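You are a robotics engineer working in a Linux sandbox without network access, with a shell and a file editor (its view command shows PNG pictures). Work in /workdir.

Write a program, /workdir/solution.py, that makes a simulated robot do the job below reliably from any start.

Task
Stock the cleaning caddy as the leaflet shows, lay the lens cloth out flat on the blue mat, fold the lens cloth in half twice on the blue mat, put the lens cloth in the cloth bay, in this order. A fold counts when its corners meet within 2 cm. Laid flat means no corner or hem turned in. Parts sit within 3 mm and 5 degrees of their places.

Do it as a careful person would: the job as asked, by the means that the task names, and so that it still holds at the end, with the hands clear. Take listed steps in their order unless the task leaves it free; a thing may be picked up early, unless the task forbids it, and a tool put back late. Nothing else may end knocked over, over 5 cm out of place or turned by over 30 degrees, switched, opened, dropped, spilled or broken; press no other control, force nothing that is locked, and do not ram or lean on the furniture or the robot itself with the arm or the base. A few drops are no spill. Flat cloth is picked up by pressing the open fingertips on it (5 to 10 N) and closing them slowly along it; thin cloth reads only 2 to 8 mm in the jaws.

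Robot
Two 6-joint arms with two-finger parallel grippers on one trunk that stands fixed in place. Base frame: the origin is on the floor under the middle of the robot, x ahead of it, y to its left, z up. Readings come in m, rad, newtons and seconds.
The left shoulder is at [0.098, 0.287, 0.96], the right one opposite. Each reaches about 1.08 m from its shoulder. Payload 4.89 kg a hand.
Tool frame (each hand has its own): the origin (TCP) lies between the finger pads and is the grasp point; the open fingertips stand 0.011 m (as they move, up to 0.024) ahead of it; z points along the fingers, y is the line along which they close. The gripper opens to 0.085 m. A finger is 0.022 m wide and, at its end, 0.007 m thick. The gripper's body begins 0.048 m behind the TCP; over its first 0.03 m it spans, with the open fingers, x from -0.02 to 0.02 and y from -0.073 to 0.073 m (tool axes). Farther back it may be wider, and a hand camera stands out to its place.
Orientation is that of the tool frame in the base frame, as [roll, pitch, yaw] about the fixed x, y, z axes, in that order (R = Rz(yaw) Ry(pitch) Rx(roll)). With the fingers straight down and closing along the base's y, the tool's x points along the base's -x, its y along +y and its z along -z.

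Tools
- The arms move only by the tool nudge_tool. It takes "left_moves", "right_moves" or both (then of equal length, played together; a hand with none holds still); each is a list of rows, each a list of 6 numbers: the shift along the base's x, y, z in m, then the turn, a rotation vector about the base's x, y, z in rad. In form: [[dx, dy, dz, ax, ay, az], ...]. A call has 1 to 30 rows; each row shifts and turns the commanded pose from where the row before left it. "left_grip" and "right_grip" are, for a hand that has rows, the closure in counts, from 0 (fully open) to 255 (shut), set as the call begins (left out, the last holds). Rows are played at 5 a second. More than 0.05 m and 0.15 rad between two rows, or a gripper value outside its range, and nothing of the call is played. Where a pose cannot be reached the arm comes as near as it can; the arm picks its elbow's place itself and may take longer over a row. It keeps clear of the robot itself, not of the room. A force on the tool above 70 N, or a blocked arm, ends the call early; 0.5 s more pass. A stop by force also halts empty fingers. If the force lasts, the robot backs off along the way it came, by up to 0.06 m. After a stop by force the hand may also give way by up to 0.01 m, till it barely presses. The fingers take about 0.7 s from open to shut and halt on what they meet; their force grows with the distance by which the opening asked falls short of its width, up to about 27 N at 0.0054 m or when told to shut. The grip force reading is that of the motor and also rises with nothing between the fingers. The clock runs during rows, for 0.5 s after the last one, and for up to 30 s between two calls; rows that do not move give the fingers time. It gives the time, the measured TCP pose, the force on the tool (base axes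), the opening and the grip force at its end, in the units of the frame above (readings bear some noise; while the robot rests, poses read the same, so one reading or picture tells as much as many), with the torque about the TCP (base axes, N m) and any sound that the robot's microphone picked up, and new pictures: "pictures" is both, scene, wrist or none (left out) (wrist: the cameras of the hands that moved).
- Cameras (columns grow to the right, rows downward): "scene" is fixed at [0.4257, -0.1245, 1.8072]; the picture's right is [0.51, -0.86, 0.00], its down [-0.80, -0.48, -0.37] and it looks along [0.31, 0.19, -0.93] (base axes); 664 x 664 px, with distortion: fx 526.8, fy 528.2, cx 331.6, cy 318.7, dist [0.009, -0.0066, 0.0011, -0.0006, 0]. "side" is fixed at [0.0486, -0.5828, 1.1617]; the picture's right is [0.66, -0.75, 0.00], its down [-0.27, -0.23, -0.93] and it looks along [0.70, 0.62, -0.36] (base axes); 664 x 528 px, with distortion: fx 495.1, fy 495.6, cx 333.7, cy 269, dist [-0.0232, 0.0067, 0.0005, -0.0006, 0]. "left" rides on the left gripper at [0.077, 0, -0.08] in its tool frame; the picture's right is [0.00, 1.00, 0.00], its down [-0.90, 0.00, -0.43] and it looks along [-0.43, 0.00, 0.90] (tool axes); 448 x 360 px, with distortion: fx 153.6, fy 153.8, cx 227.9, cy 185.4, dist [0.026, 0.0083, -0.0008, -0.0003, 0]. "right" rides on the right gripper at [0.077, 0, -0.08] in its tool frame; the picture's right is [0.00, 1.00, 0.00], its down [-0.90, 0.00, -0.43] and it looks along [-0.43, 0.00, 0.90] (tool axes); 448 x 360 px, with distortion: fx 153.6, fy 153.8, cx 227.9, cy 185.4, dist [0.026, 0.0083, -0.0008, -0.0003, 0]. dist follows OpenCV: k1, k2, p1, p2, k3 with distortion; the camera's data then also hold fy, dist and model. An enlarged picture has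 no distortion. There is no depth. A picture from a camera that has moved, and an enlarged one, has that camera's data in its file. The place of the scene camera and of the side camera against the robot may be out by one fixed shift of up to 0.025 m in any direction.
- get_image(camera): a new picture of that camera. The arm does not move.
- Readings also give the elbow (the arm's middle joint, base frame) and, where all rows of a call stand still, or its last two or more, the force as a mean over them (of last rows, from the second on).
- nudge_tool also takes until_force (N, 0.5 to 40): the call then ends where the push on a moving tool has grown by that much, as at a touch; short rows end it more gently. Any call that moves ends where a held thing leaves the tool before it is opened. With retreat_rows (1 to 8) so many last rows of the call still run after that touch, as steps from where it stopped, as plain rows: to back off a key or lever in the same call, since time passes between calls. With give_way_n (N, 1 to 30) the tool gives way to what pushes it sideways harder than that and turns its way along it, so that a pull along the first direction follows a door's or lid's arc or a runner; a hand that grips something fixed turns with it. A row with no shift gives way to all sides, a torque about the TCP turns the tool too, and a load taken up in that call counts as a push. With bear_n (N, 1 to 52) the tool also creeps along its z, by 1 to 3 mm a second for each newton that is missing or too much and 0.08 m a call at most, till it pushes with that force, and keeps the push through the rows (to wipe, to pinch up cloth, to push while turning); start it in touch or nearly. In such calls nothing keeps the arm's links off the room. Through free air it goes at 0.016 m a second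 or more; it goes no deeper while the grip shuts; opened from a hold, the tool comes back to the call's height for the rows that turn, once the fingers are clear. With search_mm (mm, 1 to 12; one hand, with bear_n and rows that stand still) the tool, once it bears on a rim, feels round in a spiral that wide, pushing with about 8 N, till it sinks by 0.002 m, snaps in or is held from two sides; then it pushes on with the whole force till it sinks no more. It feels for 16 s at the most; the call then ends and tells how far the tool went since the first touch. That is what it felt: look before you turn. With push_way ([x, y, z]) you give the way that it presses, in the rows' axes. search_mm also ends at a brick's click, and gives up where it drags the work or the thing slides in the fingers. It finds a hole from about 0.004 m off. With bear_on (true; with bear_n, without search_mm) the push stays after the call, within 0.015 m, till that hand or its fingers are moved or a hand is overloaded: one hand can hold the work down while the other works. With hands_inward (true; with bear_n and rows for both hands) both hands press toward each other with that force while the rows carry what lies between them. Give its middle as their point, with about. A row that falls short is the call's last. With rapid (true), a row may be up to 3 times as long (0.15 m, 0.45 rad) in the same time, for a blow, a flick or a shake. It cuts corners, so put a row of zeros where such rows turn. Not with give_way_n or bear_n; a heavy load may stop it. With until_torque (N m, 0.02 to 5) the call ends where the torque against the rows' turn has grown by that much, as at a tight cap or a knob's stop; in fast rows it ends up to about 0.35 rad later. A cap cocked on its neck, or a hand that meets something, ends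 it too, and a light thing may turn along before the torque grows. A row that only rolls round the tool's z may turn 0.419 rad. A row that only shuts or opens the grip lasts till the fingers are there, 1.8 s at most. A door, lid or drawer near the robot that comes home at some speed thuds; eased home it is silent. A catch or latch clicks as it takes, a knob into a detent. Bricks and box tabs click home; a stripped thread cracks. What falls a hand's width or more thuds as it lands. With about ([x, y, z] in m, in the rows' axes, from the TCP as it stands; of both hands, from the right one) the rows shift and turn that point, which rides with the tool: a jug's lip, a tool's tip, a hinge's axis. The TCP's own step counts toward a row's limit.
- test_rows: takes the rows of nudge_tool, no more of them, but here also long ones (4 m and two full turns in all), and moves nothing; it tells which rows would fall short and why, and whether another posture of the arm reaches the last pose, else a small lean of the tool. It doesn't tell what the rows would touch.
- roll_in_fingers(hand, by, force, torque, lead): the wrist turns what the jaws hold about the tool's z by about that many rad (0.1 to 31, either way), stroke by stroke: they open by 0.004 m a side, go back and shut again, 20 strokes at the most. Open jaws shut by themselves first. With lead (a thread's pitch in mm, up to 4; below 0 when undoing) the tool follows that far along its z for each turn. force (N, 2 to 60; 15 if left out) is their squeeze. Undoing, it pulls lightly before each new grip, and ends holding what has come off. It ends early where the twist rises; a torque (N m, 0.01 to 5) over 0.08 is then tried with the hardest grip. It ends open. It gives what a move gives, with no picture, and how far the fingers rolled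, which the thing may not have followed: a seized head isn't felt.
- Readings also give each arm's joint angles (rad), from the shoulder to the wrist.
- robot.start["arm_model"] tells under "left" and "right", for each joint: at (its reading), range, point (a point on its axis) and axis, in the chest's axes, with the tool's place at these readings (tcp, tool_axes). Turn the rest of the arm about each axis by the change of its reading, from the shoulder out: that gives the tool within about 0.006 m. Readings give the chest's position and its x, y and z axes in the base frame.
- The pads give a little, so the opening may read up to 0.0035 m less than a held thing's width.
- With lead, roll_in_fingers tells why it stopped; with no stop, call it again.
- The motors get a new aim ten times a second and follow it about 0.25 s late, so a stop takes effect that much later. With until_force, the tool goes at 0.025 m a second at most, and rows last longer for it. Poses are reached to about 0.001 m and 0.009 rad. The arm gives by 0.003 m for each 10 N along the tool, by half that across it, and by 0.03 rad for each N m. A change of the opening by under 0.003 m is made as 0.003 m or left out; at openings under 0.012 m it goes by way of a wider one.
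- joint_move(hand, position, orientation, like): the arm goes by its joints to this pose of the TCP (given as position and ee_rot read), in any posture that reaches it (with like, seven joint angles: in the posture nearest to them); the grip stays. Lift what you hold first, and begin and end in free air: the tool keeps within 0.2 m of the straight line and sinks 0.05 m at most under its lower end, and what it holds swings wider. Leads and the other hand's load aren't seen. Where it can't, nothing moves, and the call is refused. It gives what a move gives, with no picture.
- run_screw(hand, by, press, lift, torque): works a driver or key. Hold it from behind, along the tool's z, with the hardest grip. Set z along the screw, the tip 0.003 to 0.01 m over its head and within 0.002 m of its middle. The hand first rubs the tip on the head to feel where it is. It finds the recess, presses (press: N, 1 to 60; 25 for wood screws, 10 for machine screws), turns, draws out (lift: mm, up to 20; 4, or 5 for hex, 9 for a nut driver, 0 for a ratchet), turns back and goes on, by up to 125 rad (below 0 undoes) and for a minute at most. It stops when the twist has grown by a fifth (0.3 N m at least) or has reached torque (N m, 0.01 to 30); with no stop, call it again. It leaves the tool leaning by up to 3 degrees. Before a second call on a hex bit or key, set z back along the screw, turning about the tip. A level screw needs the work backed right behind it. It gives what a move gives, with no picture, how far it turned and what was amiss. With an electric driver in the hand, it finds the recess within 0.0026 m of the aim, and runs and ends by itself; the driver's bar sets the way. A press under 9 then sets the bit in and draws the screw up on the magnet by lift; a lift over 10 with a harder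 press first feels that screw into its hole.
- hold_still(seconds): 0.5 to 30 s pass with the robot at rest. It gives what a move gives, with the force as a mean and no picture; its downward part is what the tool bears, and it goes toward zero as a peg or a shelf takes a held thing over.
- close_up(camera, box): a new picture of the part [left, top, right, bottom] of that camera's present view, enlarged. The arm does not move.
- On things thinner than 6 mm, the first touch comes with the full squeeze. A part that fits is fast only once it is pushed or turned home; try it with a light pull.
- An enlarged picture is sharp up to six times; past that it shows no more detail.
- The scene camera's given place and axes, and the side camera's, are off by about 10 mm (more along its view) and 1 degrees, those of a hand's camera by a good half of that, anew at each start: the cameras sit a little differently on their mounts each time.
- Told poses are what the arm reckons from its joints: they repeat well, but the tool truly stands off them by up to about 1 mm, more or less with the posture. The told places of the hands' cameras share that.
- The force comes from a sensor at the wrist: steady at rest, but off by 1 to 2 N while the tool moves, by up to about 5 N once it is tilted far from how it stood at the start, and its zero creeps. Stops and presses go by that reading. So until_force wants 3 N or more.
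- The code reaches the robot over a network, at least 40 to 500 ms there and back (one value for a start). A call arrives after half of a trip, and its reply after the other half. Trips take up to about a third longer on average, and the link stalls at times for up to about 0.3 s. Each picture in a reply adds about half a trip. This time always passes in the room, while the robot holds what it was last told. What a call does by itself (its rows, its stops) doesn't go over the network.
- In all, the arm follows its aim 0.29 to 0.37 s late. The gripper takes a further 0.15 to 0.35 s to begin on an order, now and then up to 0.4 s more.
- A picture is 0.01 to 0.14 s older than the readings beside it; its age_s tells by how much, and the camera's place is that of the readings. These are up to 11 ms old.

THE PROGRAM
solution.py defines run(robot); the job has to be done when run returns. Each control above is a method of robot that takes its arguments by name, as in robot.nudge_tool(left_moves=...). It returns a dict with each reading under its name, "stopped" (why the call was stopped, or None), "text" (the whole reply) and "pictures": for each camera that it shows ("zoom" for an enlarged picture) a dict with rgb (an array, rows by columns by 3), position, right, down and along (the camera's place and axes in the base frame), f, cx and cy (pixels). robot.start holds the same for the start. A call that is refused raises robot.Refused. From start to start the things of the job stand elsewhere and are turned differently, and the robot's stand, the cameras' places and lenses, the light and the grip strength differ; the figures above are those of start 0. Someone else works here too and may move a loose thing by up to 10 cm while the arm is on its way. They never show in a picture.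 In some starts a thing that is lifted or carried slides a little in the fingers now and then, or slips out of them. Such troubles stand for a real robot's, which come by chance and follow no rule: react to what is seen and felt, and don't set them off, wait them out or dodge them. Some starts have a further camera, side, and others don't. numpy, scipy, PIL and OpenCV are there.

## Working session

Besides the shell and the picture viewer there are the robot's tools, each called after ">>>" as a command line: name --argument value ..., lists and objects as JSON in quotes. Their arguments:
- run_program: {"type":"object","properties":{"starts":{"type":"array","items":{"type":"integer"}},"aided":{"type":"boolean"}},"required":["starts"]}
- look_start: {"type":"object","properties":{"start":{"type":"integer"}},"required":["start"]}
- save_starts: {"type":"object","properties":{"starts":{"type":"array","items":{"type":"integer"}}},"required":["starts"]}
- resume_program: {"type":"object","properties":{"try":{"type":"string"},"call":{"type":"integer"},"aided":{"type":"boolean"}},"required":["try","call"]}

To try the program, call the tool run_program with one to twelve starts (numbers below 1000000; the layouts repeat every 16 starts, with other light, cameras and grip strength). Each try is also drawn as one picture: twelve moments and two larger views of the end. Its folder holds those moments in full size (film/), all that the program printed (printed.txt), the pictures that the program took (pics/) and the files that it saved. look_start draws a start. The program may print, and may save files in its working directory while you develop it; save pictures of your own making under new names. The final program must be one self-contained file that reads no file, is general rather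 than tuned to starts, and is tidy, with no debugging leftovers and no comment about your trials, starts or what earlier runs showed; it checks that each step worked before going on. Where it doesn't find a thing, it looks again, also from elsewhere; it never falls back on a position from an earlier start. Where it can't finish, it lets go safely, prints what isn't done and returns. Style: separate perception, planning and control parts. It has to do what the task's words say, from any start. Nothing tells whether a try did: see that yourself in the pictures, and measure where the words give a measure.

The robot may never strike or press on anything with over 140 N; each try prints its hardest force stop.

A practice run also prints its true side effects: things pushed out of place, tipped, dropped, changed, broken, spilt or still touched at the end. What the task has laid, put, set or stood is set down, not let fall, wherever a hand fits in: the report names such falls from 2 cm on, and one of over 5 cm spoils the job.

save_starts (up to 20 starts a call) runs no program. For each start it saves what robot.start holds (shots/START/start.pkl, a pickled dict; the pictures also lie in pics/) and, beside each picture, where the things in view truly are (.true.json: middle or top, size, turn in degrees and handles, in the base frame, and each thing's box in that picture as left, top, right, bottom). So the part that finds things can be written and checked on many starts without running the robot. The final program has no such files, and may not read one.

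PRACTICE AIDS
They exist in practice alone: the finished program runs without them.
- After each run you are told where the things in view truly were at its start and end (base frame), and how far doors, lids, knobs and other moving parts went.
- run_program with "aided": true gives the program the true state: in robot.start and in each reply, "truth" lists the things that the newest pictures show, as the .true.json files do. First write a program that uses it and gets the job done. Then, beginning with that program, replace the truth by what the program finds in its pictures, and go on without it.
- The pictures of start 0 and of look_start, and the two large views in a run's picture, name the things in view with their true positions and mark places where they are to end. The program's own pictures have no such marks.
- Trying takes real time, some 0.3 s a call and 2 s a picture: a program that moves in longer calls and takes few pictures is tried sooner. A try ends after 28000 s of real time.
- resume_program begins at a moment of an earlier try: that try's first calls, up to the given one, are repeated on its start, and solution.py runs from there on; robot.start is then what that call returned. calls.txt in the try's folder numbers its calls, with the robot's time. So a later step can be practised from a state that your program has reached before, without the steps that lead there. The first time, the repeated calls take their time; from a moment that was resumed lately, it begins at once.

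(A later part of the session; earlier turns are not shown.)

```bash
cd /workdir; for n in 35 37 38 43 44; do echo "=== $n"; grep -E '^GAP|VARIANT|^PINCH| r1 | x |overhang|seen drift|TROUB|taut|tail|stopped|corner |bay|beyond|RESULT|centre|after drag' runs/048_start$n/log.txt | cut -c1-200; done
```

```text
=== 35
VARIANT {'sweep2': 0.025, 'unpinch': 4}
   [58 104] stopped: stopped in row 11 (right hand): the held thing left the tool; the commanded pose is now the measured
[65 113] after drag caddy 0.99 [ 0.8709 -0.3137 -2.8048] top 0.7731 err [0.9 0.3] 0.3 [ 0.8299 -0.5047 -1.5669]
[79 147] after drag caddy 0.98 [ 0.8318 -0.5039 -1.557 ] top 0.7713 err [1.8 0.1] -0.2 [ 0.8299 -0.5047 -1.5669]
[82 150] x spread 0.315 open 0.35 chords [0.037 0.231 0.248 0.233] size [0.226 0.249] flat False
PINCH [0.0025] Al[ 9  6 -6]
PINCH [0.002] Br[ 3  1 -1]
taut 0.293 [0.0025, 0.002]
[122 247] r1 spread 0.934 open 0.99 chords [0.297 0.279 0.287 0.295] size [0.304 0.309] flat True
GAP r1   D-A (-289  23  -7) C-B (-299  13  -4)
PINCH [0.0025, 0.0025] Dl[ 0 13  0] Cr[ -1 -12  -1]
   seen drift -0.0051 miss 0.0014
GAP f1   D-A (  5  -3  -1) C-B (  3   5   3)
   overhang [0.0108 0.0134]
PINCH [0.0025, 0.0025] Ar[-16  -8  10] Dr[-13 -12   9]
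   overhang far err [[-3.0, 2.0, -2.0], [-5.0, 0.0, -4.0]] [0.0072 0.1359 0.    ]
GAP pull D-A (  3  -5  -1) C-B (  2   2   2)
PINCH [0.0025, 0.0025] Ar[ 5 -8 19] Br[ 24 -18 -17] Cr[ 28 -25 -18] Dr[  3 -13  13]
GAP f2   rel B: C (  4  -6   0) D ( 11   5   9) A ( 14   9  11) zB 1 max xy 18 xyz 21
GAP f2   rel B: C (  4  -6   0) D ( 11   5   9) A ( 14   9  11) zB 1 max xy 18 xyz 21
beyond [0.4667 0.0035]
[186 370] after drag caddy 0.99 [ 0.8246 -0.2641 -1.5531] top 0.7736 err [ 0.6 -0.1] 0.0 [ 0.824  -0.2645 -1.5669]
GAP f2   rel B: C (  4  -6   0) D ( 11   5   9) A ( 14   9  11) zB 1 max xy 18 xyz 21
   corner left [-4. -5.  0.]
PINCH [0.0036]
   corner right [-1. 19.  0.] [ 3 23  4] [-12   4   1] [-6  6  3] [ 0 18  4]
PINCH [0.0045] Ar[ 7 -4  6] Br[-1  0 14] Cr[10 -9  5] Dr[ 7 -5  3]
PINCH [0.0036, 0.0045] Ar[ 5 -5  7] Br[-5 -1 13] Cr[ 8 -9  7] Dr[ 6 -6  5]
GAP hang rel B: C ( 13  -8  -6) D ( 11  -5  -8) A ( 10  -4  -6) zB 214 max xy 15 xyz 16
   centre [-0.0314  0.0021 -0.0242] width 0.08783424943795498
PINCH [0.0036, 0.0045] Ar[ 7 -5  6] Br[-1  0 14] Cr[  9 -10   5] Dr[ 6 -6  3]
   bay [array([ 0.7, -3.1, -1.1]), array([0.4, 3.1, 0.9])] [-0.0503  0.0012  0.0139]
TROUBLE time
=== 37
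VARIANT {'sweep2': 0.035, 'pat': 1, 'kt': 0.15}
[61 92] after drag caddy 0.99 [ 0.7801 -0.4559 -1.5678] top 0.7710 err [1.1 0.1] 0.2 [ 0.7795 -0.4554 -1.568 ]
[64 93] x spread 0.309 open 0.35 chords [0.041 0.23  0.248 0.225] size [0.226 0.246] flat False
PINCH [0.0023] Al[ 8  6 -7]
PINCH [0.0021] Br[ 1  0 -6]
taut 0.287 [0.0021, 0.0017]
[108 186] r1 spread 0.939 open 0.99 chords [0.298 0.285 0.297 0.288] size [0.297 0.313] flat True
GAP r1   D-A (-302   3   0) C-B (-302   1   0)
PINCH [0.0023, 0.0023] Dl[ 0 14  1] Cr[ -1 -13  -1]
   seen drift -0.0081 miss -0.0016
GAP f1   D-A (  5  -3  -4) C-B (  1   1   2)
   overhang [0.01  0.015]
PINCH [0.0023, 0.0027] Ar[-19 -10  11] Dr[-21  -7  13]
   overhang far err [[-3.0, -11.0, -4.0], [-3.0, -4.0, 2.0]] [0.0124 0.1443 0.    ]
GAP pull D-A ( -2   3   2) C-B (  0  -7  -6)
PINCH [0.0023, 0.0032] Ar[  6 -12  22] Br[ 26  -8 -13] Cr[ 27 -18 -18] Dr[ 8 -9 22]
GAP f2   rel B: C (  0 -11  -2) D ( 16   0  11) A ( 15   0  13) zB 3 max xy 19 xyz 24
GAP f2   rel B: C (  0 -11  -2) D ( 16   0  11) A ( 15   0  13) zB 3 max xy 19 xyz 24
beyond [0.4363 0.0372]
[172 285] after drag caddy 0.99 [ 0.775  -0.2457 -1.559 ] top 0.7731 err [1.  0.3] 0.7 [ 0.7739 -0.2446 -1.568 ]
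GAP f2   rel B: C (  0 -11  -2) D ( 16   0  11) A ( 15   0  13) zB 3 max xy 19 xyz 24
   corner left [-5. -5.  0.]
PINCH [0.0048]
   corner right [-13.  18.   0.] [23 40  2] [0 7 1] [4 5 2] [20 32  7]
PINCH [0.0061] Ar[11 -9 -4] Br[ 12 -12 -13] Cr[ 19 -19  -8] Dr[ 22   1 -16]
PINCH [0.0044, 0.0061] Ar[11 -7 -3] Br[ 14 -11 -12] Cr[ 20 -18  -6] Dr[ 20   1 -22]
GAP hang rel B: C (  6  -7   6) D (  6  12 -10) A ( -3   4   9) zB 187 max xy 19 xyz 25
   centre [-0.0375  0.0027 -0.0118] width 0.08866338357676408
PINCH [0.0044, 0.0061] Ar[11 -6 -6] Br[ 10 -10 -14] Cr[ 21 -16  -9] Dr[ 19   6 -13]
   bay [array([-1.3, -3. , -0.6]), array([-0.5,  4.2,  6. ])] [-0.0437 -0.0012  0.0144]
   bay [array([-1.3,  0.5, -0.5]), array([-0.7, -0.4, -0.1])]
GAP f2   rel B: C (  4  -9  -1) D ( 15  15  -1) A ( 12  10   3) zB 6 max xy 26 xyz 26
GAP f2   rel B: C (  7  -7   0) D ( 19  10   2) A ( 25  18   0) zB 5 max xy 31 xyz 31
beyond [-0.0007 -0.0094]
RESULT True
=== 38
VARIANT {'sweep2': 0.025, 'kt': 0.45, 'h3': 0.004, 'rel3': 0.045}
[65 111] after drag caddy 0.98 [ 0.7795 -0.3528 -1.5783] top 0.7715 err [0.5 1.2] -0.4 [ 0.7787 -0.3544 -1.5722]
[68 114] x spread 0.310 open 0.35 chords [0.036 0.228 0.248 0.232] size [0.225 0.247] flat False
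PINCH [0.0024] Al[8 6 6]
PINCH [0.002] Br[-2  0  2]
taut 0.291 [0.0024, 0.002]
[108 213] r1 spread 0.933 open 0.99 chords [0.296 0.288 0.289 0.291] size [0.3   0.313] flat True
GAP r1   D-A (-296   0  -8) C-B (-301  -4   2)
   [114 226] stopped: stopped in row 1 (left hand): the held thing left the tool; the commanded pose is now the measured o
PINCH [0.0024, 0.0071] Dl[ 0 12 -1] Cr[ 2 -5 18]
   seen drift -0.0117 miss -0.0052
GAP f1   D-A (  2  -4   3) C-B (  2  -8   3)
   overhang [0.0122 0.0182]
PINCH [0.0024, 0.0024] Ar[-18 -13  11] Dr[-19 -14  13]
   overhang far err [[-1.0, -7.0, 1.0], [-3.0, 1.0, -2.0]] [0.0103 0.1435 0.    ]
GAP pull D-A ( -1  -1   2) C-B (  2  -8   3)
PINCH [0.0028, 0.0024] Ar[  5 -14  20] Br[ 26 -10 -17] Cr[ 28 -18 -15] Dr[  5 -15  18]
GAP f2   rel B: C (  3  -7   1) D ( 10  -7  10) A ( 10  -6  13) zB 1 max xy 12 xyz 17
GAP f2   rel B: C (  3  -7   1) D ( 10  -7  10) A ( 10  -6  13) zB 1 max xy 12 xyz 17
beyond [0.3294 0.0307]
[172 326] after drag caddy 0.98 [ 0.775  -0.245  -1.5839] top 0.7717 err [1. 1.] 0.2 [ 0.7738 -0.2461 -1.5722]
GAP f2   rel B: C (  3  -7   1) D ( 10  -7  10) A ( 10  -6  13) zB 1 max xy 12 xyz 17
   corner left [-8. -2.  0.]
PINCH [0.0041]
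   corner right [ 2. 24.  0.] [ 3 17  7] [-9 10  1] [-5 14  1] [ 2 11  4]
PINCH [0.0048] Ar[ 12 -11  10] Br[  9 -11 -13] Cr[  8 -10   7] Dr[ 12 -14  10]
PINCH [0.0041, 0.0048] Ar[  6 -11  15] Cr[ 4 -9 10] Dr[  7 -14  14]
GAP hang rel B: C ( -5 -97  93) D ( -2 -102  97) A ( -3 -99  98) zB 117 max xy 102 xyz 141
   centre [-0.0274  0.0069 -0.0348] width 0.08907653246667355
PINCH [0.0036, 0.0048] Ar[ 11 -13  10] Cr[  8 -11   6] Dr[ 12 -16   9]
   bay [array([-0.1, -1.6, -0.8]), array([-0.2,  1. ,  1.5])] [-0.0517  0.006   0.0118]
   bay [array([ 0.1, -0.3, -0.7]), array([-0.1, -0.5, -0.1])]
GAP f2   rel B: C ( 80 -71   5) D ( 90 -76  -1) A ( 93 -70   5) zB 4 max xy 118 xyz 118
beyond [-0.0113 -0.0058]
beyond [-0.0113 -0.0058]
RESULT True
=== 43
VARIANT {'unpinch': 4, 'pat': 1, 'rel3': 0.05}
[57 100] after drag caddy 0.98 [ 0.8286 -0.4563 -1.5596] top 0.7706 err [ 0.6 -0.3] -0.4 [ 0.8287 -0.4553 -1.5712]
[60 103] x spread 0.309 open 0.35 chords [0.038 0.228 0.247 0.229] size [0.225 0.247] flat False
PINCH [0.002] Al[ 7  6 -7]
PINCH [0.0016] Br[-2  0  1]
taut 0.285 [0.002, 0.0016]
[104 205] r1 spread 0.948 open 1.0 chords [0.295 0.29  0.296 0.293] size [0.303 0.312] flat True
GAP r1   D-A (-299  -8  -2) C-B (-297  -9  -2)
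PINCH [0.0024, 0.0024] Dl[-1 14  1] Cr[ -1 -12   1]
   seen drift -0.0062 miss 0.0003
GAP f1   D-A (  6  -7  -4) C-B (  2  -6  -1)
   overhang [0.0081 0.0146]
PINCH [0.0024, 0.0028] Ar[-16  -9   9] Dr[-13 -19   8]
   overhang far err [[-2.0, -11.0, -3.0], [-2.0, -2.0, -1.0]] [0.0122 0.144  0.    ]
GAP pull D-A (  3 -10  -1) C-B (  0  -9  -2)
PINCH [0.0024, 0.0024] Ar[  3 -10  18] Br[ 22  -5 -14] Cr[ 24 -17 -15] Dr[  1 -20  12]
GAP f2   rel B: C (  2 -12  -3) D (  5  -5  15) A (  8   0  11) zB 4 max xy 13 xyz 20
GAP f2   rel B: C (  2 -12  -3) D (  5  -5  15) A (  8   0  11) zB 4 max xy 13 xyz 20
beyond [0.4423 0.0207]
[169 336] after drag caddy 0.99 [ 0.8246 -0.2404 -1.5862] top 0.7727 err [ 0.6 -0.4] 0.1 [ 0.8237 -0.2421 -1.5712]
GAP f2   rel B: C (  2 -12  -3) D (  5  -5  15) A (  8   0  11) zB 4 max xy 13 xyz 20
   corner left [-3. -4.  0.]
PINCH [0.0068]
   corner right [ 1. 10.  0.] [13 25  4] [-6 14  2] [-1  7  3] [ 6 14 11]
PINCH [0.0076] Ar[ 8 -6  5] Br[  9 -11 -13] Cr[ 15 -15   6] Dr[ 11 -11   9]
PINCH [0.0048, 0.0076] Ar[ 5 -5  7] Cr[ 12 -14   9] Dr[  7 -10  13]
GAP hang rel B: C (-25 -118 123) D (-30 -114 127) A (-32 -109 121) zB 86 max xy 121 xyz 173
   centre [-0.0264  0.0153 -0.0342] width 0.09608214647398772
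PINCH [0.004, 0.0076] Ar[ 6 -2  6] Cr[ 16 -10   2] Dr[11 -9  9]
   bay [array([-1.1, -0.4,  0.7]), array([-0.2,  0.7,  0.4])] [-0.0543  0.0093  0.0138]
   bay [array([-0.7,  0.2,  0.2]), array([ 0.2,  0.1, -0.4])]
GAP f2   rel B: C (112 -110   5) D (108 -94   0) A (105 -92   6) zB 5 max xy 157 xyz 157
GAP f2   rel B: C (113 -108   3) D (112 -93   0) A (113 -91   0) zB 5 max xy 156 xyz 156
beyond [-0.0105 -0.0128]
RESULT True
=== 44
   [14 15] stopped: stopped in row 4 (left hand): the force on the tool passed its limit at 70 N (the readings are from 
   [16 18] stopped: stopped in row 3 (left hand): the held thing left the tool; the commanded pose is now the measured o
VARIANT {'sweep2': 0.025, 'unpinch': 7, 'rel3': 0.045}
[61 86] after drag caddy 0.99 [ 0.7816 -0.3559 -1.5583] top 0.7711 err [1.6 0.1] 0.7 [ 0.7796 -0.3553 -1.567 ]
[64 87] x spread 0.311 open 0.35 chords [0.036 0.231 0.247 0.232] size [0.225 0.247] flat False
PINCH [0.0024] Al[9 7 8]
PINCH [0.0015] Br[0 0 2]
taut 0.292 [0.0024, 0.0012]
[108 168] r1 spread 0.943 open 0.99 chords [0.298 0.289 0.294 0.293] size [0.303 0.314] flat True
GAP r1   D-A (-297   8 -13) C-B (-299   3  -7)
PINCH [0.0024, 0.0024] Dl[ 1 13  0] Cr[-1 -3  0]
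   seen drift -0.0116 miss -0.0051
GAP f1   D-A (  5  -9   6) C-B ( -1  -8  -2)
   overhang [0.0137 0.021 ]
PINCH [0.0024, 0.0024] Ar[-19   1  11] Dr[-17 -10  11]
   overhang far err [[-2.0, -4.0, 3.0], [-4.0, -14.0, -0.0]] [0.0132 0.1423 0.    ]
GAP pull D-A (  2 -11  -1) C-B ( -2 -10  -3)
PINCH [0.0024, 0.0024] Ar[ 9 -2 21] Br[ 31  -4 -14] Cr[ 30 -14 -16] Dr[  5 -12  15]
GAP f2   rel B: C ( -1 -11  -2) D (  2 -15  10) A (  8   1  21) zB 4 max xy 17 xyz 27
GAP f2   rel B: C ( -1 -11  -2) D (  2 -15  10) A (  8   1  21) zB 4 max xy 17 xyz 27
beyond [0.329  0.0402]
[172 259] after drag caddy 0.99 [ 0.7744 -0.2685 -1.5479] top 0.7713 err [ 1.4 -0.5] 0.3 [ 0.7742 -0.2506 -1.567 ]
GAP f2   rel B: C ( -1 -11  -2) D (  2 -15  10) A (  8   1  21) zB 4 max xy 17 xyz 27
   corner left [-7. -4.  0.]
PINCH [0.0048]
   corner right [ 3. 21.  0.] [4 6 6] [-13   8   1] [-11   5   3] [-3  4  4]
PINCH [0.0044] Ar[ 21 -18   3] Br[  6 -13 -12] Cr[ 11 -13   8] Dr[ 15 -15   5]
PINCH [0.0044, 0.0044] Ar[ 20 -19   7] Cr[  8 -13   9] Dr[ 13 -15   7]
GAP hang rel B: C ( -5 -84  83) D (  0 -86  81) A (  7 -90  81) zB 125 max xy 90 xyz 121
   centre [-0.0367  0.0053 -0.026 ] width 0.08617534982735875
PINCH [0.0044, 0.0044] Ar[ 20 -19   1] Cr[ 10 -13   6] Dr[ 14 -15   3]
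   bay [array([ 0. , -3.6, -1.2]), array([0.3, 2.4, 0.6])] [-0.0491  0.0037  0.0152]
   bay [array([-0.2, -0.7, -1.3]), array([ 0.3, -0.3, -0.4])]
GAP f2   rel B: C ( 96 -64   7) D (104 -64   0) A (112 -71   5) zB 3 max xy 133 xyz 133
beyond [-0.0107 -0.0017]
RESULT True
```

```bash
cd /workdir && cat mg.py; python3 mg.py v/a.png 190 10 '^t.*(f1|f2|r1|x).png' 048
```

```text
#!/usr/bin/env python3
"""mg.py out size perrow pattern dirs... : grid"""
import sys,cv2,numpy as np,glob,re,os
out,H,per,pat=sys.argv[1],int(sys.argv[2]),int(sys.argv[3]),sys.argv[4]; ims=[]
for d in sys.argv[5:]:
  for d in sorted(glob.glob('runs/'+d+'*')):
    for f in sorted([f for f in glob.glob(d+'/[tw][0-9]*.png') if re.search(pat,os.path.basename(f))],key=lambda f:int(re.search(r'/[tw](\d+)',f)[1])):
        i=cv2.imread(f)
        if i.shape[1]>i.shape[0]: k=(i.shape[1]-i.shape[0])//2; i=i[:,k:k+i.shape[0]]
        i=cv2.resize(i,(H,H),interpolation=cv2.INTER_AREA); cv2.putText(i,d[5:].replace('_start','/')+' '+os.path.basename(f)[1:-4],(3,14),0,0.45,(255,0,255),1); ims.append(i)
ims+=[ims[0]*0]*(-len(ims)%per)
cv2.imwrite(out,np.vstack([np.hstack(ims[k:k+per]) for k in range(0,len(ims),per)]))
```

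View /workdir/v/a.png

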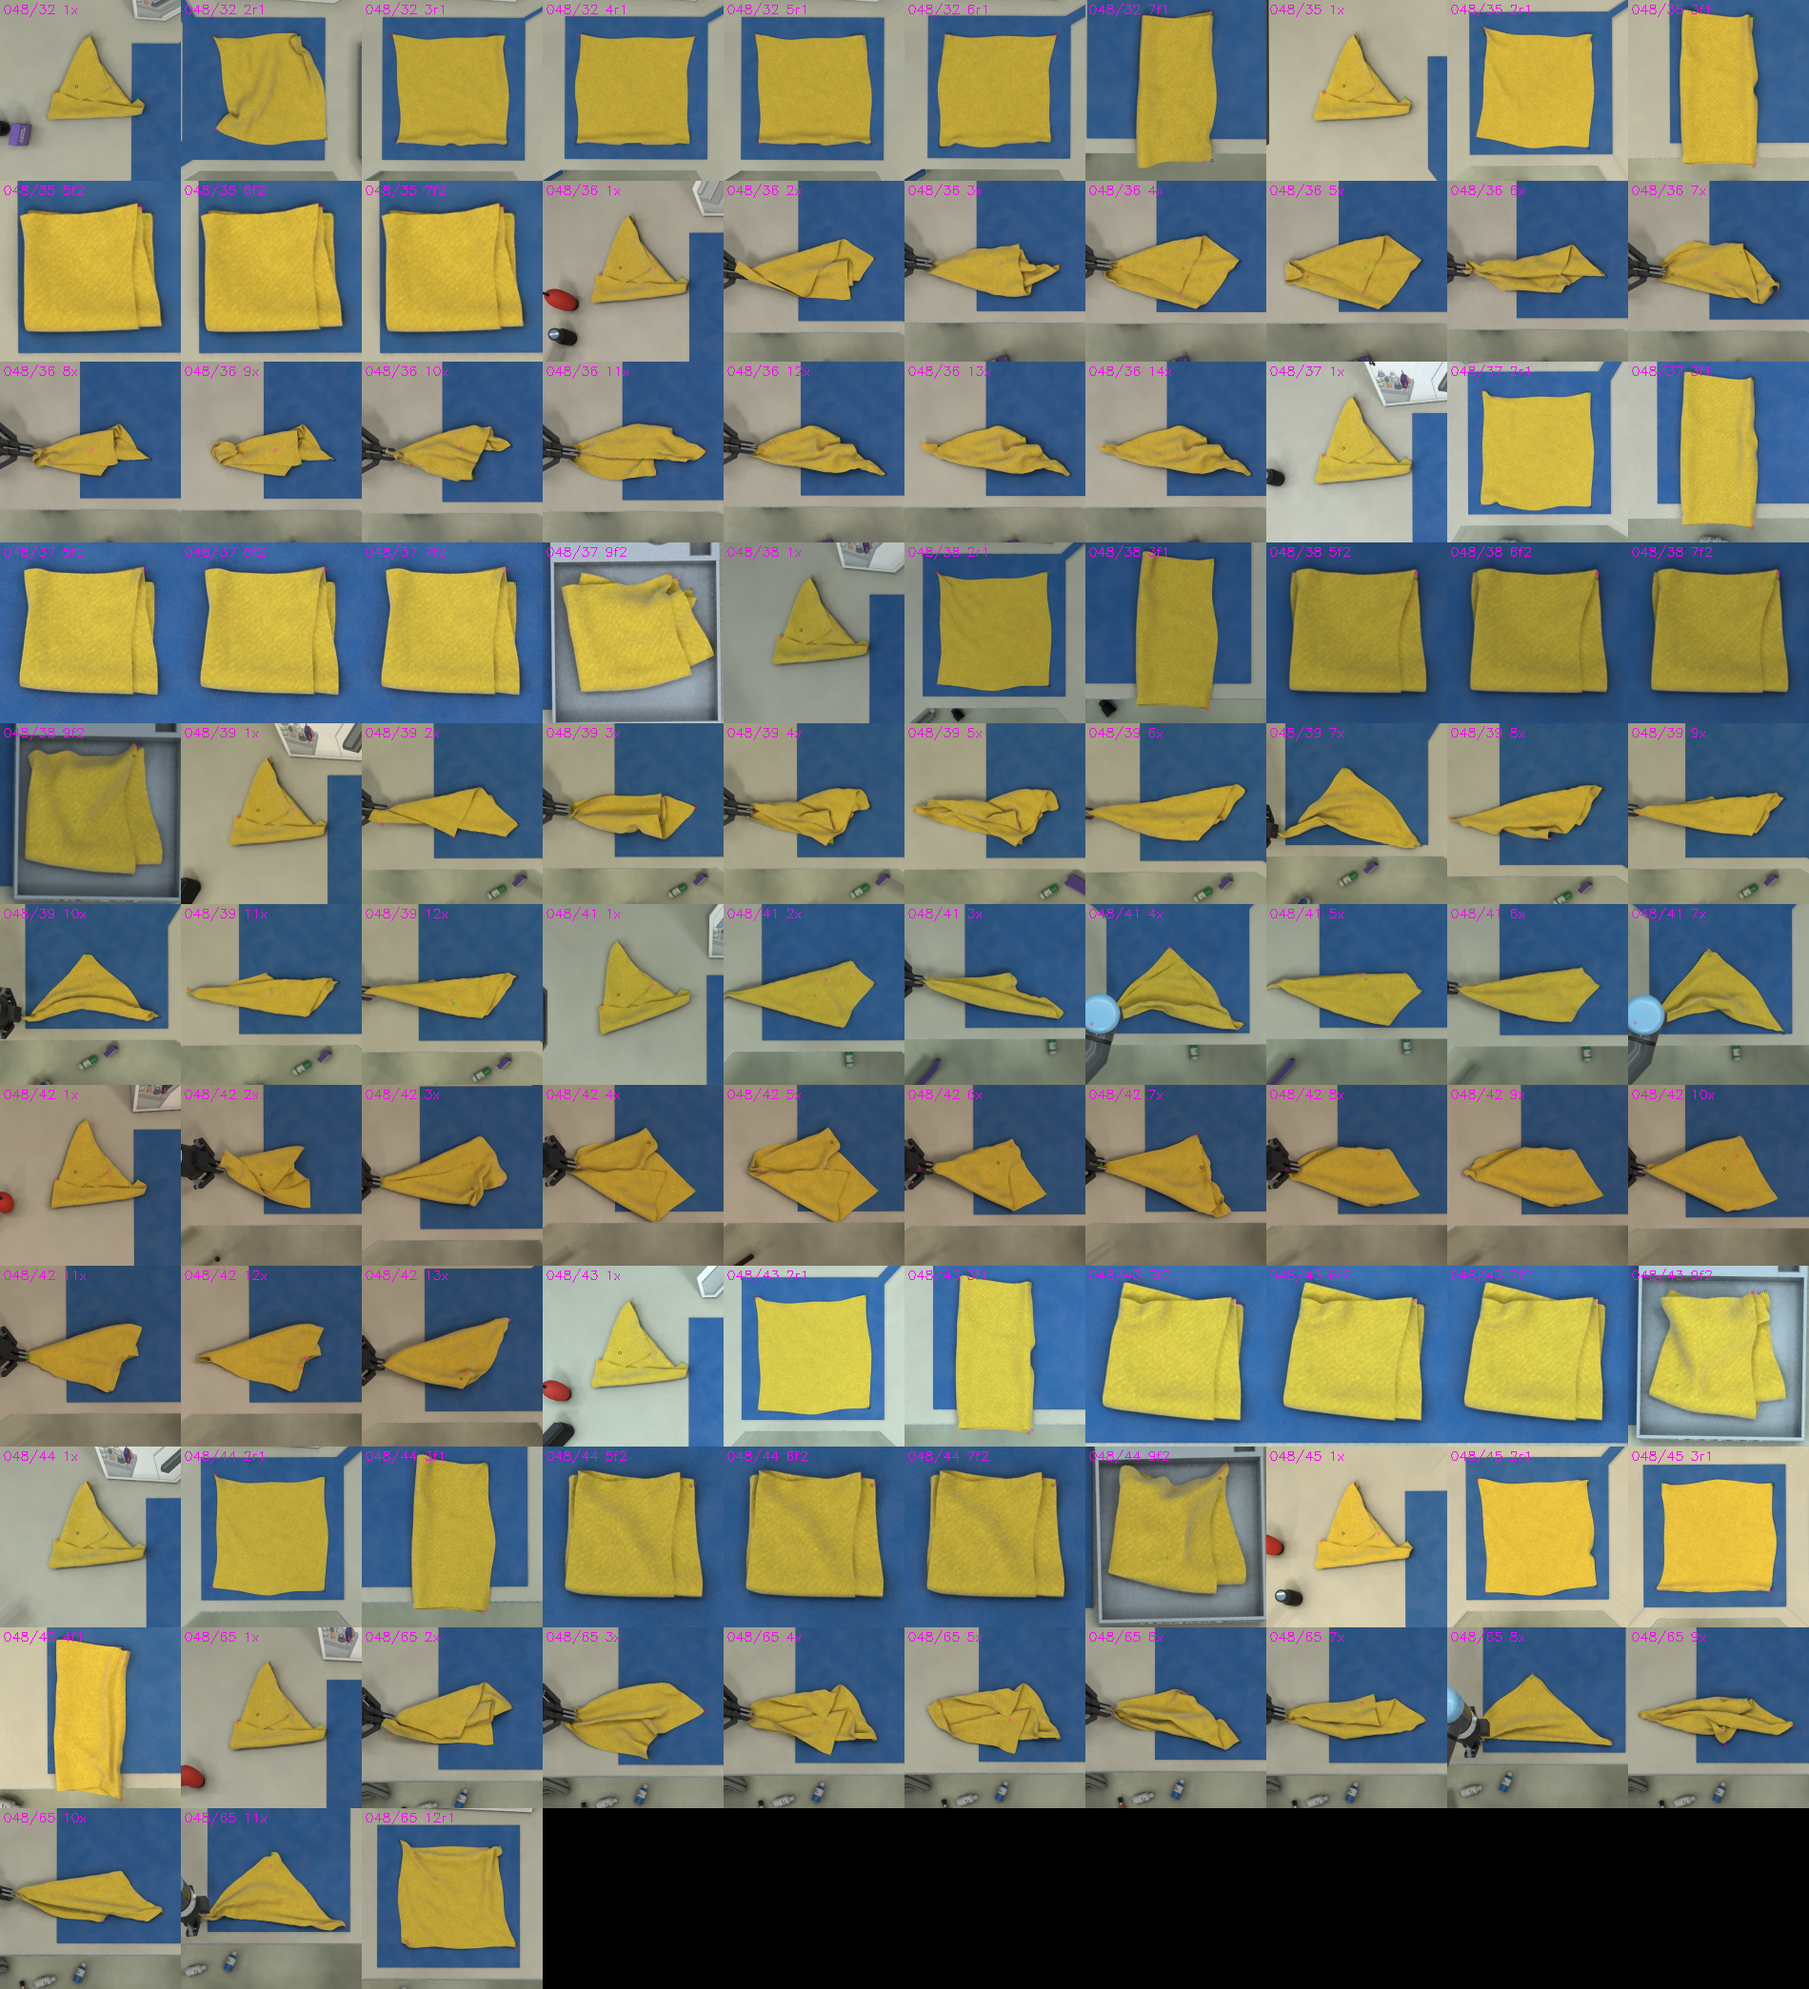

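```bash
cd /workdir && for n in 32 41 45 36 39 42 65; do echo "=== $n"; grep -E '^GAP|VARIANT|^PINCH| r1 | x |overhang |seen drift|TROUB|taut|tail|stopped|corner |bay|beyond|RESULT|centre|follow' runs/048_start$n/log.txt | sed -e 's/chords.*size/size/' -e 's/; the commanded.*//' -e 's/stopped: stopped in//' | cut -c1-150; done
```

```text
=== 32
VARIANT {}
[56 78] x spread 0.308 open 0.35 size [0.216 0.254] flat False
PINCH [0.0024] Al[11  8  5]
PINCH [0.0033] Br[-19   5 -13]
taut 0.223 [0.002, 0.0024]
[125 203] r1 spread 0.792 open 0.85 size [0.29  0.294] flat False
GAP r1   D-A (-244  -9  -8) C-B (-272 -70   0)
   [131 214]  row 1 (left hand): the held thing left the tool
PINCH [0.002, 0.0024] Dl[-8 22  0] Cr[ -1 -15  -1]
[143 236] r1 spread 0.896 open 0.96 size [0.293 0.308] flat False
GAP r1   D-A (-290 -12  -5) C-B (-290  -3   0)
PINCH [0.0024, 0.0024] Cl[-29  -4   1] Br[10  0 -3]
[162 276] r1 spread 0.910 open 0.96 size [0.288 0.313] flat False
GAP r1   D-A (  6 303  -6) C-B ( -2 296   1)
   [169 295]  row 2 (right hand): the held thing left the tool
PINCH [0.0024, 0.0024] Dl[16  0 -3] Cr[-29  -1  -1]
[181 319] r1 spread 0.907 open 0.97 size [0.292 0.309] flat False
GAP r1   D-A (-290 -11  -8) C-B (-286 -16   4)
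PINCH [0.0024, 0.0024] Cl[-20  -6  20] Br[ 6  0 -2]
[200 358] r1 spread 0.923 open 0.97 size [0.297 0.311] flat True
GAP r1   D-A (  3 295  -7) C-B (-15 288  10)
PINCH [0.0015, 0.0024] Cl[ 0  8 24] Br[ 1 -9 -1]
   seen drift 0.0048 miss 0.0113
   seen drift 0.0033 miss -0.0015
GAP f1   D-A (-299  13  -5) C-B (-287   1   5)
   overhang [0.0272 0.0114]
TROUBLE time
=== 41
VARIANT {'sweep2': 0.015, 'h3': 0.012, 'rel3': 0.03}
[69 104] x spread 0.313 open 0.35 size [0.225 0.248] flat False
PINCH [0.0024] Al[ 8 11  6]
PINCH [0.0] Br[ -8 -10 -17]
[135 240] x spread 0.379 open 0.43 size [0.164 0.409] flat False
PINCH [0.0027] Al[-12  19   5]
[147 271] x spread 0.233 open 0.28 size [0.097 0.381] flat False
tail [ 0.6678 -0.1467  0.7451] 0.3801286999381524
PINCH [0.0027] Cr[ -3 -25  -1]
[163 301] x spread 0.372 open 0.45 size [0.225 0.282] flat False
   [169 315]  row 2 (right hand): the held thing left the tool
PINCH [0.0] Br[ -1 -33 -16] Dr[ 30   0 -16]
[182 343] x spread 0.366 open 0.42 size [0.136 0.416] flat False
PINCH [0.0027] Al[-5 22  0]
[194 374] x spread 0.353 open 0.4 size [0.137 0.375] flat False
tail [ 0.7597 -0.15    0.7451] 0.3751736906609126
PINCH [0.0024] Cr[  1 -26  18]
[210 408] x spread 0.358 open 0.43 size [0.198 0.321] flat False
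   [216 425]  row 2 (right hand): the held thing left the tool
PINCH [0.0] Br[ 12   0 -15] Dr[ 27   1 -17]
TROUBLE time
=== 45
VARIANT {'again': 1, 'sweep2': 0.025}
[60 98] x spread 0.309 open 0.35 size [0.229 0.244] flat False
PINCH [0.0021] Al[  2   7 -18]
PINCH [0.0021] Br[ 8  2 -6]
taut 0.292 [0.0021, 0.0021]
[128 267] r1 spread 0.929 open 0.98 size [0.298 0.319] flat True
GAP r1   D-A (-301 -20   0) C-B (-277 -18   0)
PINCH [0.0023, 0.0023] Al[13  1 -4] Dr[-10   0  -1]
[146 306] r1 spread 0.934 open 0.99 size [0.301 0.31 ] flat True
GAP r1   D-A ( -4 -300   1) C-B ( -2 -294   6)
PINCH [0.0027, 0.0023] Al[-1 22 -3] Dr[-1 -4  2]
   seen drift 0.0005 miss 0.0070
   seen drift 0.0013 miss 0.0007
GAP f1   D-A (293 -19   9) C-B (298 -10  -3)
RESULT False
=== 36
VARIANT {'rec': 1}
[70 106] x spread 0.311 open 0.35 size [0.226 0.248] flat False
PINCH [0.0035]
[83 137] x spread 0.373 open 0.39 size [0.158 0.367] flat False
tail [ 0.7935 -0.0865  0.7442] 0.3150814719097323
PINCH [0.0023] Cl[  2 -18  19]
[97 170] x spread 0.296 open 0.36 size [0.135 0.352] flat False
tail [ 0.7455 -0.105   0.7442] 0.3304758933344732
PINCH [0.002] Al[  6 -17  -3]
[111 200] x spread 0.464 open 0.51 size [0.191 0.335] flat False
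tail [ 0.7648 -0.1041  0.7442] 0.3291501313321013
[117 209] x spread 0.477 open 0.52 size [0.193 0.341] flat False
PINCH [0.0031] Al[ 11 -25  27]
[129 236] x spread 0.280 open 0.31 size [0.118 0.369] flat False
tail [ 0.742  -0.1196  0.7442] 0.344841518535753
PINCH [0.0027] Cl[ -8 -19   2]
[143 266] x spread 0.365 open 0.43 size [0.143 0.324] flat False
tail [ 0.7169 -0.0711  0.7442] 0.29758716945099223
PINCH [0.0027] Al[-17 -24 -12]
[157 296] x spread 0.248 open 0.29 size [0.116 0.294] flat False
tail [ 0.7358 -0.0654  0.7442] 0.29087523293763645
[163 305] x spread 0.263 open 0.3 size [0.122 0.31 ] flat False
PINCH [0.0031]
[175 334] x spread 0.267 open 0.3 size [0.136 0.31 ] flat False
tail [ 0.7799 -0.0659  0.7442] 0.29324993645762704
PINCH [0.0027] Cl[ -1 -10  18]
[189 364] x spread 0.360 open 0.42 size [0.14  0.358] flat False
tail [ 0.7577 -0.1066  0.7442] 0.3312603702670507
PINCH [0.0023] Al[  2 -12   0]
[203 394] x spread 0.265 open 0.32 size [0.113 0.357] flat False
tail [ 0.6865 -0.1087  0.7442] 0.3391463069220739
[209 403] x spread 0.292 open 0.35 size [0.116 0.403] flat False
PINCH [0.0012] Al[ 0  1 28]
[222 427] x spread 0.293 open 0.35 size [0.116 0.409] flat False
TROUBLE time
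=== 39
VARIANT {'rec': 1, 'apex': 0.03}
[64 97] x spread 0.317 open 0.35 size [0.227 0.249] flat False
PINCH [0.0032]
[77 125] x spread 0.313 open 0.33 size [0.128 0.396] flat False
tail [ 0.7669 -0.1599  0.7438] 0.33584208447604463
PINCH [0.0026] Cl[  0 -10  11]
[91 157] x spread 0.299 open 0.35 size [0.116 0.337] flat False
tail [ 0.8087 -0.1503  0.7438] 0.3254309672062222
PINCH [0.0035] Al[  3 -11  19]
[105 188] x spread 0.293 open 0.34 size [0.143 0.319] flat False
tail [ 0.8127 -0.1296  0.7438] 0.3043464879982499
[111 197] x spread 0.338 open 0.37 size [0.146 0.386] flat False
PINCH [0.0016] Al[ 1  8 14]
[124 225] x spread 0.359 open 0.39 size [0.129 0.422] flat False
tail [ 0.8652 -0.2165  0.7438] 0.39743046390021386
PINCH [0.0032] Cr[  4 -16  19]
[140 256] x spread 0.385 open 0.44 size [0.197 0.379] flat False
PINCH [0.0013] Br[10 16 -5] Dr[  7 -20 -12]
   [149 274]  row 5 (right hand): the held thing left the tool
[157 292] x spread 0.327 open 0.38 size [0.117 0.41 ] flat False
PINCH [0.0026] Al[ 2 19  0]
[169 319] x spread 0.282 open 0.32 size [0.108 0.396] flat False
tail [ 0.8347 -0.1965  0.7438] 0.3733358678319861
PINCH [0.0032] Cr[  2 -17  22]
[185 350] x spread 0.305 open 0.37 size [0.175 0.36 ] flat False
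   [191 368]  row 2 (right hand): the held thing left the tool
PINCH [0.0] Br[20  5 -7] Dr[-35  -6  -9]
[204 396] x spread 0.286 open 0.34 size [0.105 0.392] flat False
PINCH [0.008] Al[ 0 18  5]
[216 424] x spread 0.286 open 0.32 size [0.111 0.405] flat False
tail [ 0.8485 -0.1945  0.7438] 0.37326764340929536
TROUBLE time
=== 42
VARIANT {'rec': 1, 'apex': 0.024}
[64 94] x spread 0.314 open 0.35 size [0.225 0.248] flat False
PINCH [0.0031]
[77 123] x spread 0.264 open 0.3 size [0.163 0.237] flat False
tail [0.6472 0.0424 0.7444] 0.2536884191029298
PINCH [0.0028] Bl[-13 -14  10]
[91 154] x spread 0.370 open 0.42 size [0.163 0.314] flat False
tail [ 0.7658 -0.0635  0.7444] 0.3389816506854503
PINCH [0.0028] Dl[ -2 -16 -14]
[105 187] x spread 0.488 open 0.55 size [0.23  0.279] flat False
tail [ 0.6833 -0.0467  0.7444] 0.32835201131385855
[111 196] x spread 0.507 open 0.56 size [0.239 0.282] flat False
PINCH [0.0065] Dl[ 3  9 36]
[123 228] x spread 0.328 open 0.38 size [0.186 0.262] flat False
tail [ 0.6819 -0.0265  0.7444] 0.30838912940125135
PINCH [0.0105] Bl[ 3 -6 13]
[137 256] x spread 0.376 open 0.43 size [0.225 0.288] flat False
tail [ 0.6283 -0.0622  0.7444] 0.35809091074477506
PINCH [0.0028] Dl[ 1  6 29]
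[151 288] x spread 0.398 open 0.45 size [0.152 0.347] flat False
tail [ 0.6799 -0.0505  0.7444] 0.3321095499757593
[157 297] x spread 0.415 open 0.46 size [0.152 0.373] flat False
PINCH [0.0031] Dl[-3 17 15]
[169 323] x spread 0.429 open 0.49 size [0.202 0.305] flat False
tail [ 0.6785 -0.0776  0.7444] 0.3596924156898913
PINCH [0.0028] Bl[ -4 -15   7]
[183 354] x spread 0.347 open 0.38 size [0.165 0.315] flat False
tail [ 0.8249 -0.0341  0.7444] 0.31871173725219787
PINCH [0.0012]
[198 379] x spread 0.352 open 0.38 size [0.165 0.343] flat False
PINCH [0.0025] Bl[-8 17 23]
[210 404] x spread 0.370 open 0.42 size [0.146 0.354] flat False
tail [ 0.8721 -0.0568  0.7444] 0.3549042040607131
PINCH [0.0025] Dl[ 10 -12  -1]
TROUBLE time
=== 65
VARIANT {'rec': 1, 'apex': 0.03}
[64 95] x spread 0.312 open 0.35 size [0.224 0.248] flat False
PINCH [0.0032] Al[36 -4 24]
[77 124] x spread 0.373 open 0.4 size [0.163 0.341] flat False
tail [ 0.7937 -0.13    0.7439] 0.30822991940017347
PINCH [0.0029] Cl[ -2 -20   8]
[91 155] x spread 0.475 open 0.51 size [0.219 0.309] flat False
tail [ 0.7704 -0.1619  0.7439] 0.3377866672436088
PINCH [0.0032] Al[-1 -7 18]
[105 186] x spread 0.398 open 0.45 size [0.175 0.326] flat False
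tail [ 0.6903 -0.1499  0.7439] 0.33005565284126354
[111 195] x spread 0.432 open 0.48 size [0.176 0.33 ] flat False
PINCH [0.0032] Al[-1  6 41]
[123 222] x spread 0.301 open 0.35 size [0.123 0.359] flat False
tail [ 0.6784 -0.1577  0.7439] 0.3398661389858842
PINCH [0.0032] Cl[ -4 -19  -1]
[137 253] x spread 0.300 open 0.35 size [0.107 0.37 ] flat False
tail [ 0.7395 -0.1902  0.7439] 0.36501972636417285
PINCH [0.0036] Ar[ -1 -17  -2]
[153 287] x spread 0.359 open 0.44 size [0.174 0.342] flat False
PINCH [0.0016] Br[ 15   4 -10] Dr[ 27  -6 -18]
   [162 310]  row 6 (right hand): the held thing left the tool
taut 0.258 [0.0032, 0.0]
[171 330] x spread 0.296 open 0.34 size [0.12  0.401] flat False
PINCH [0.0023] Cl[ 1 11 21]
[183 358] x spread 0.353 open 0.39 size [0.133 0.392] flat False
tail [ 0.7176 -0.2131  0.7439] 0.38877855920901416
PINCH [0.0036] Ar[  1 -25  17]
[199 390] x spread 0.393 open 0.45 size [0.193 0.376] flat False
PINCH [0.002] Br[19  4 -3] Dr[-17   8 -17]
taut 0.257 [0.0023, 0.002]
[216 430] r1 spread 0.811 open 0.87 size [0.284 0.313] flat False
GAP r1   D-A ( 14 287  11) C-B ( 16 267   7)
TROUBLE time
```

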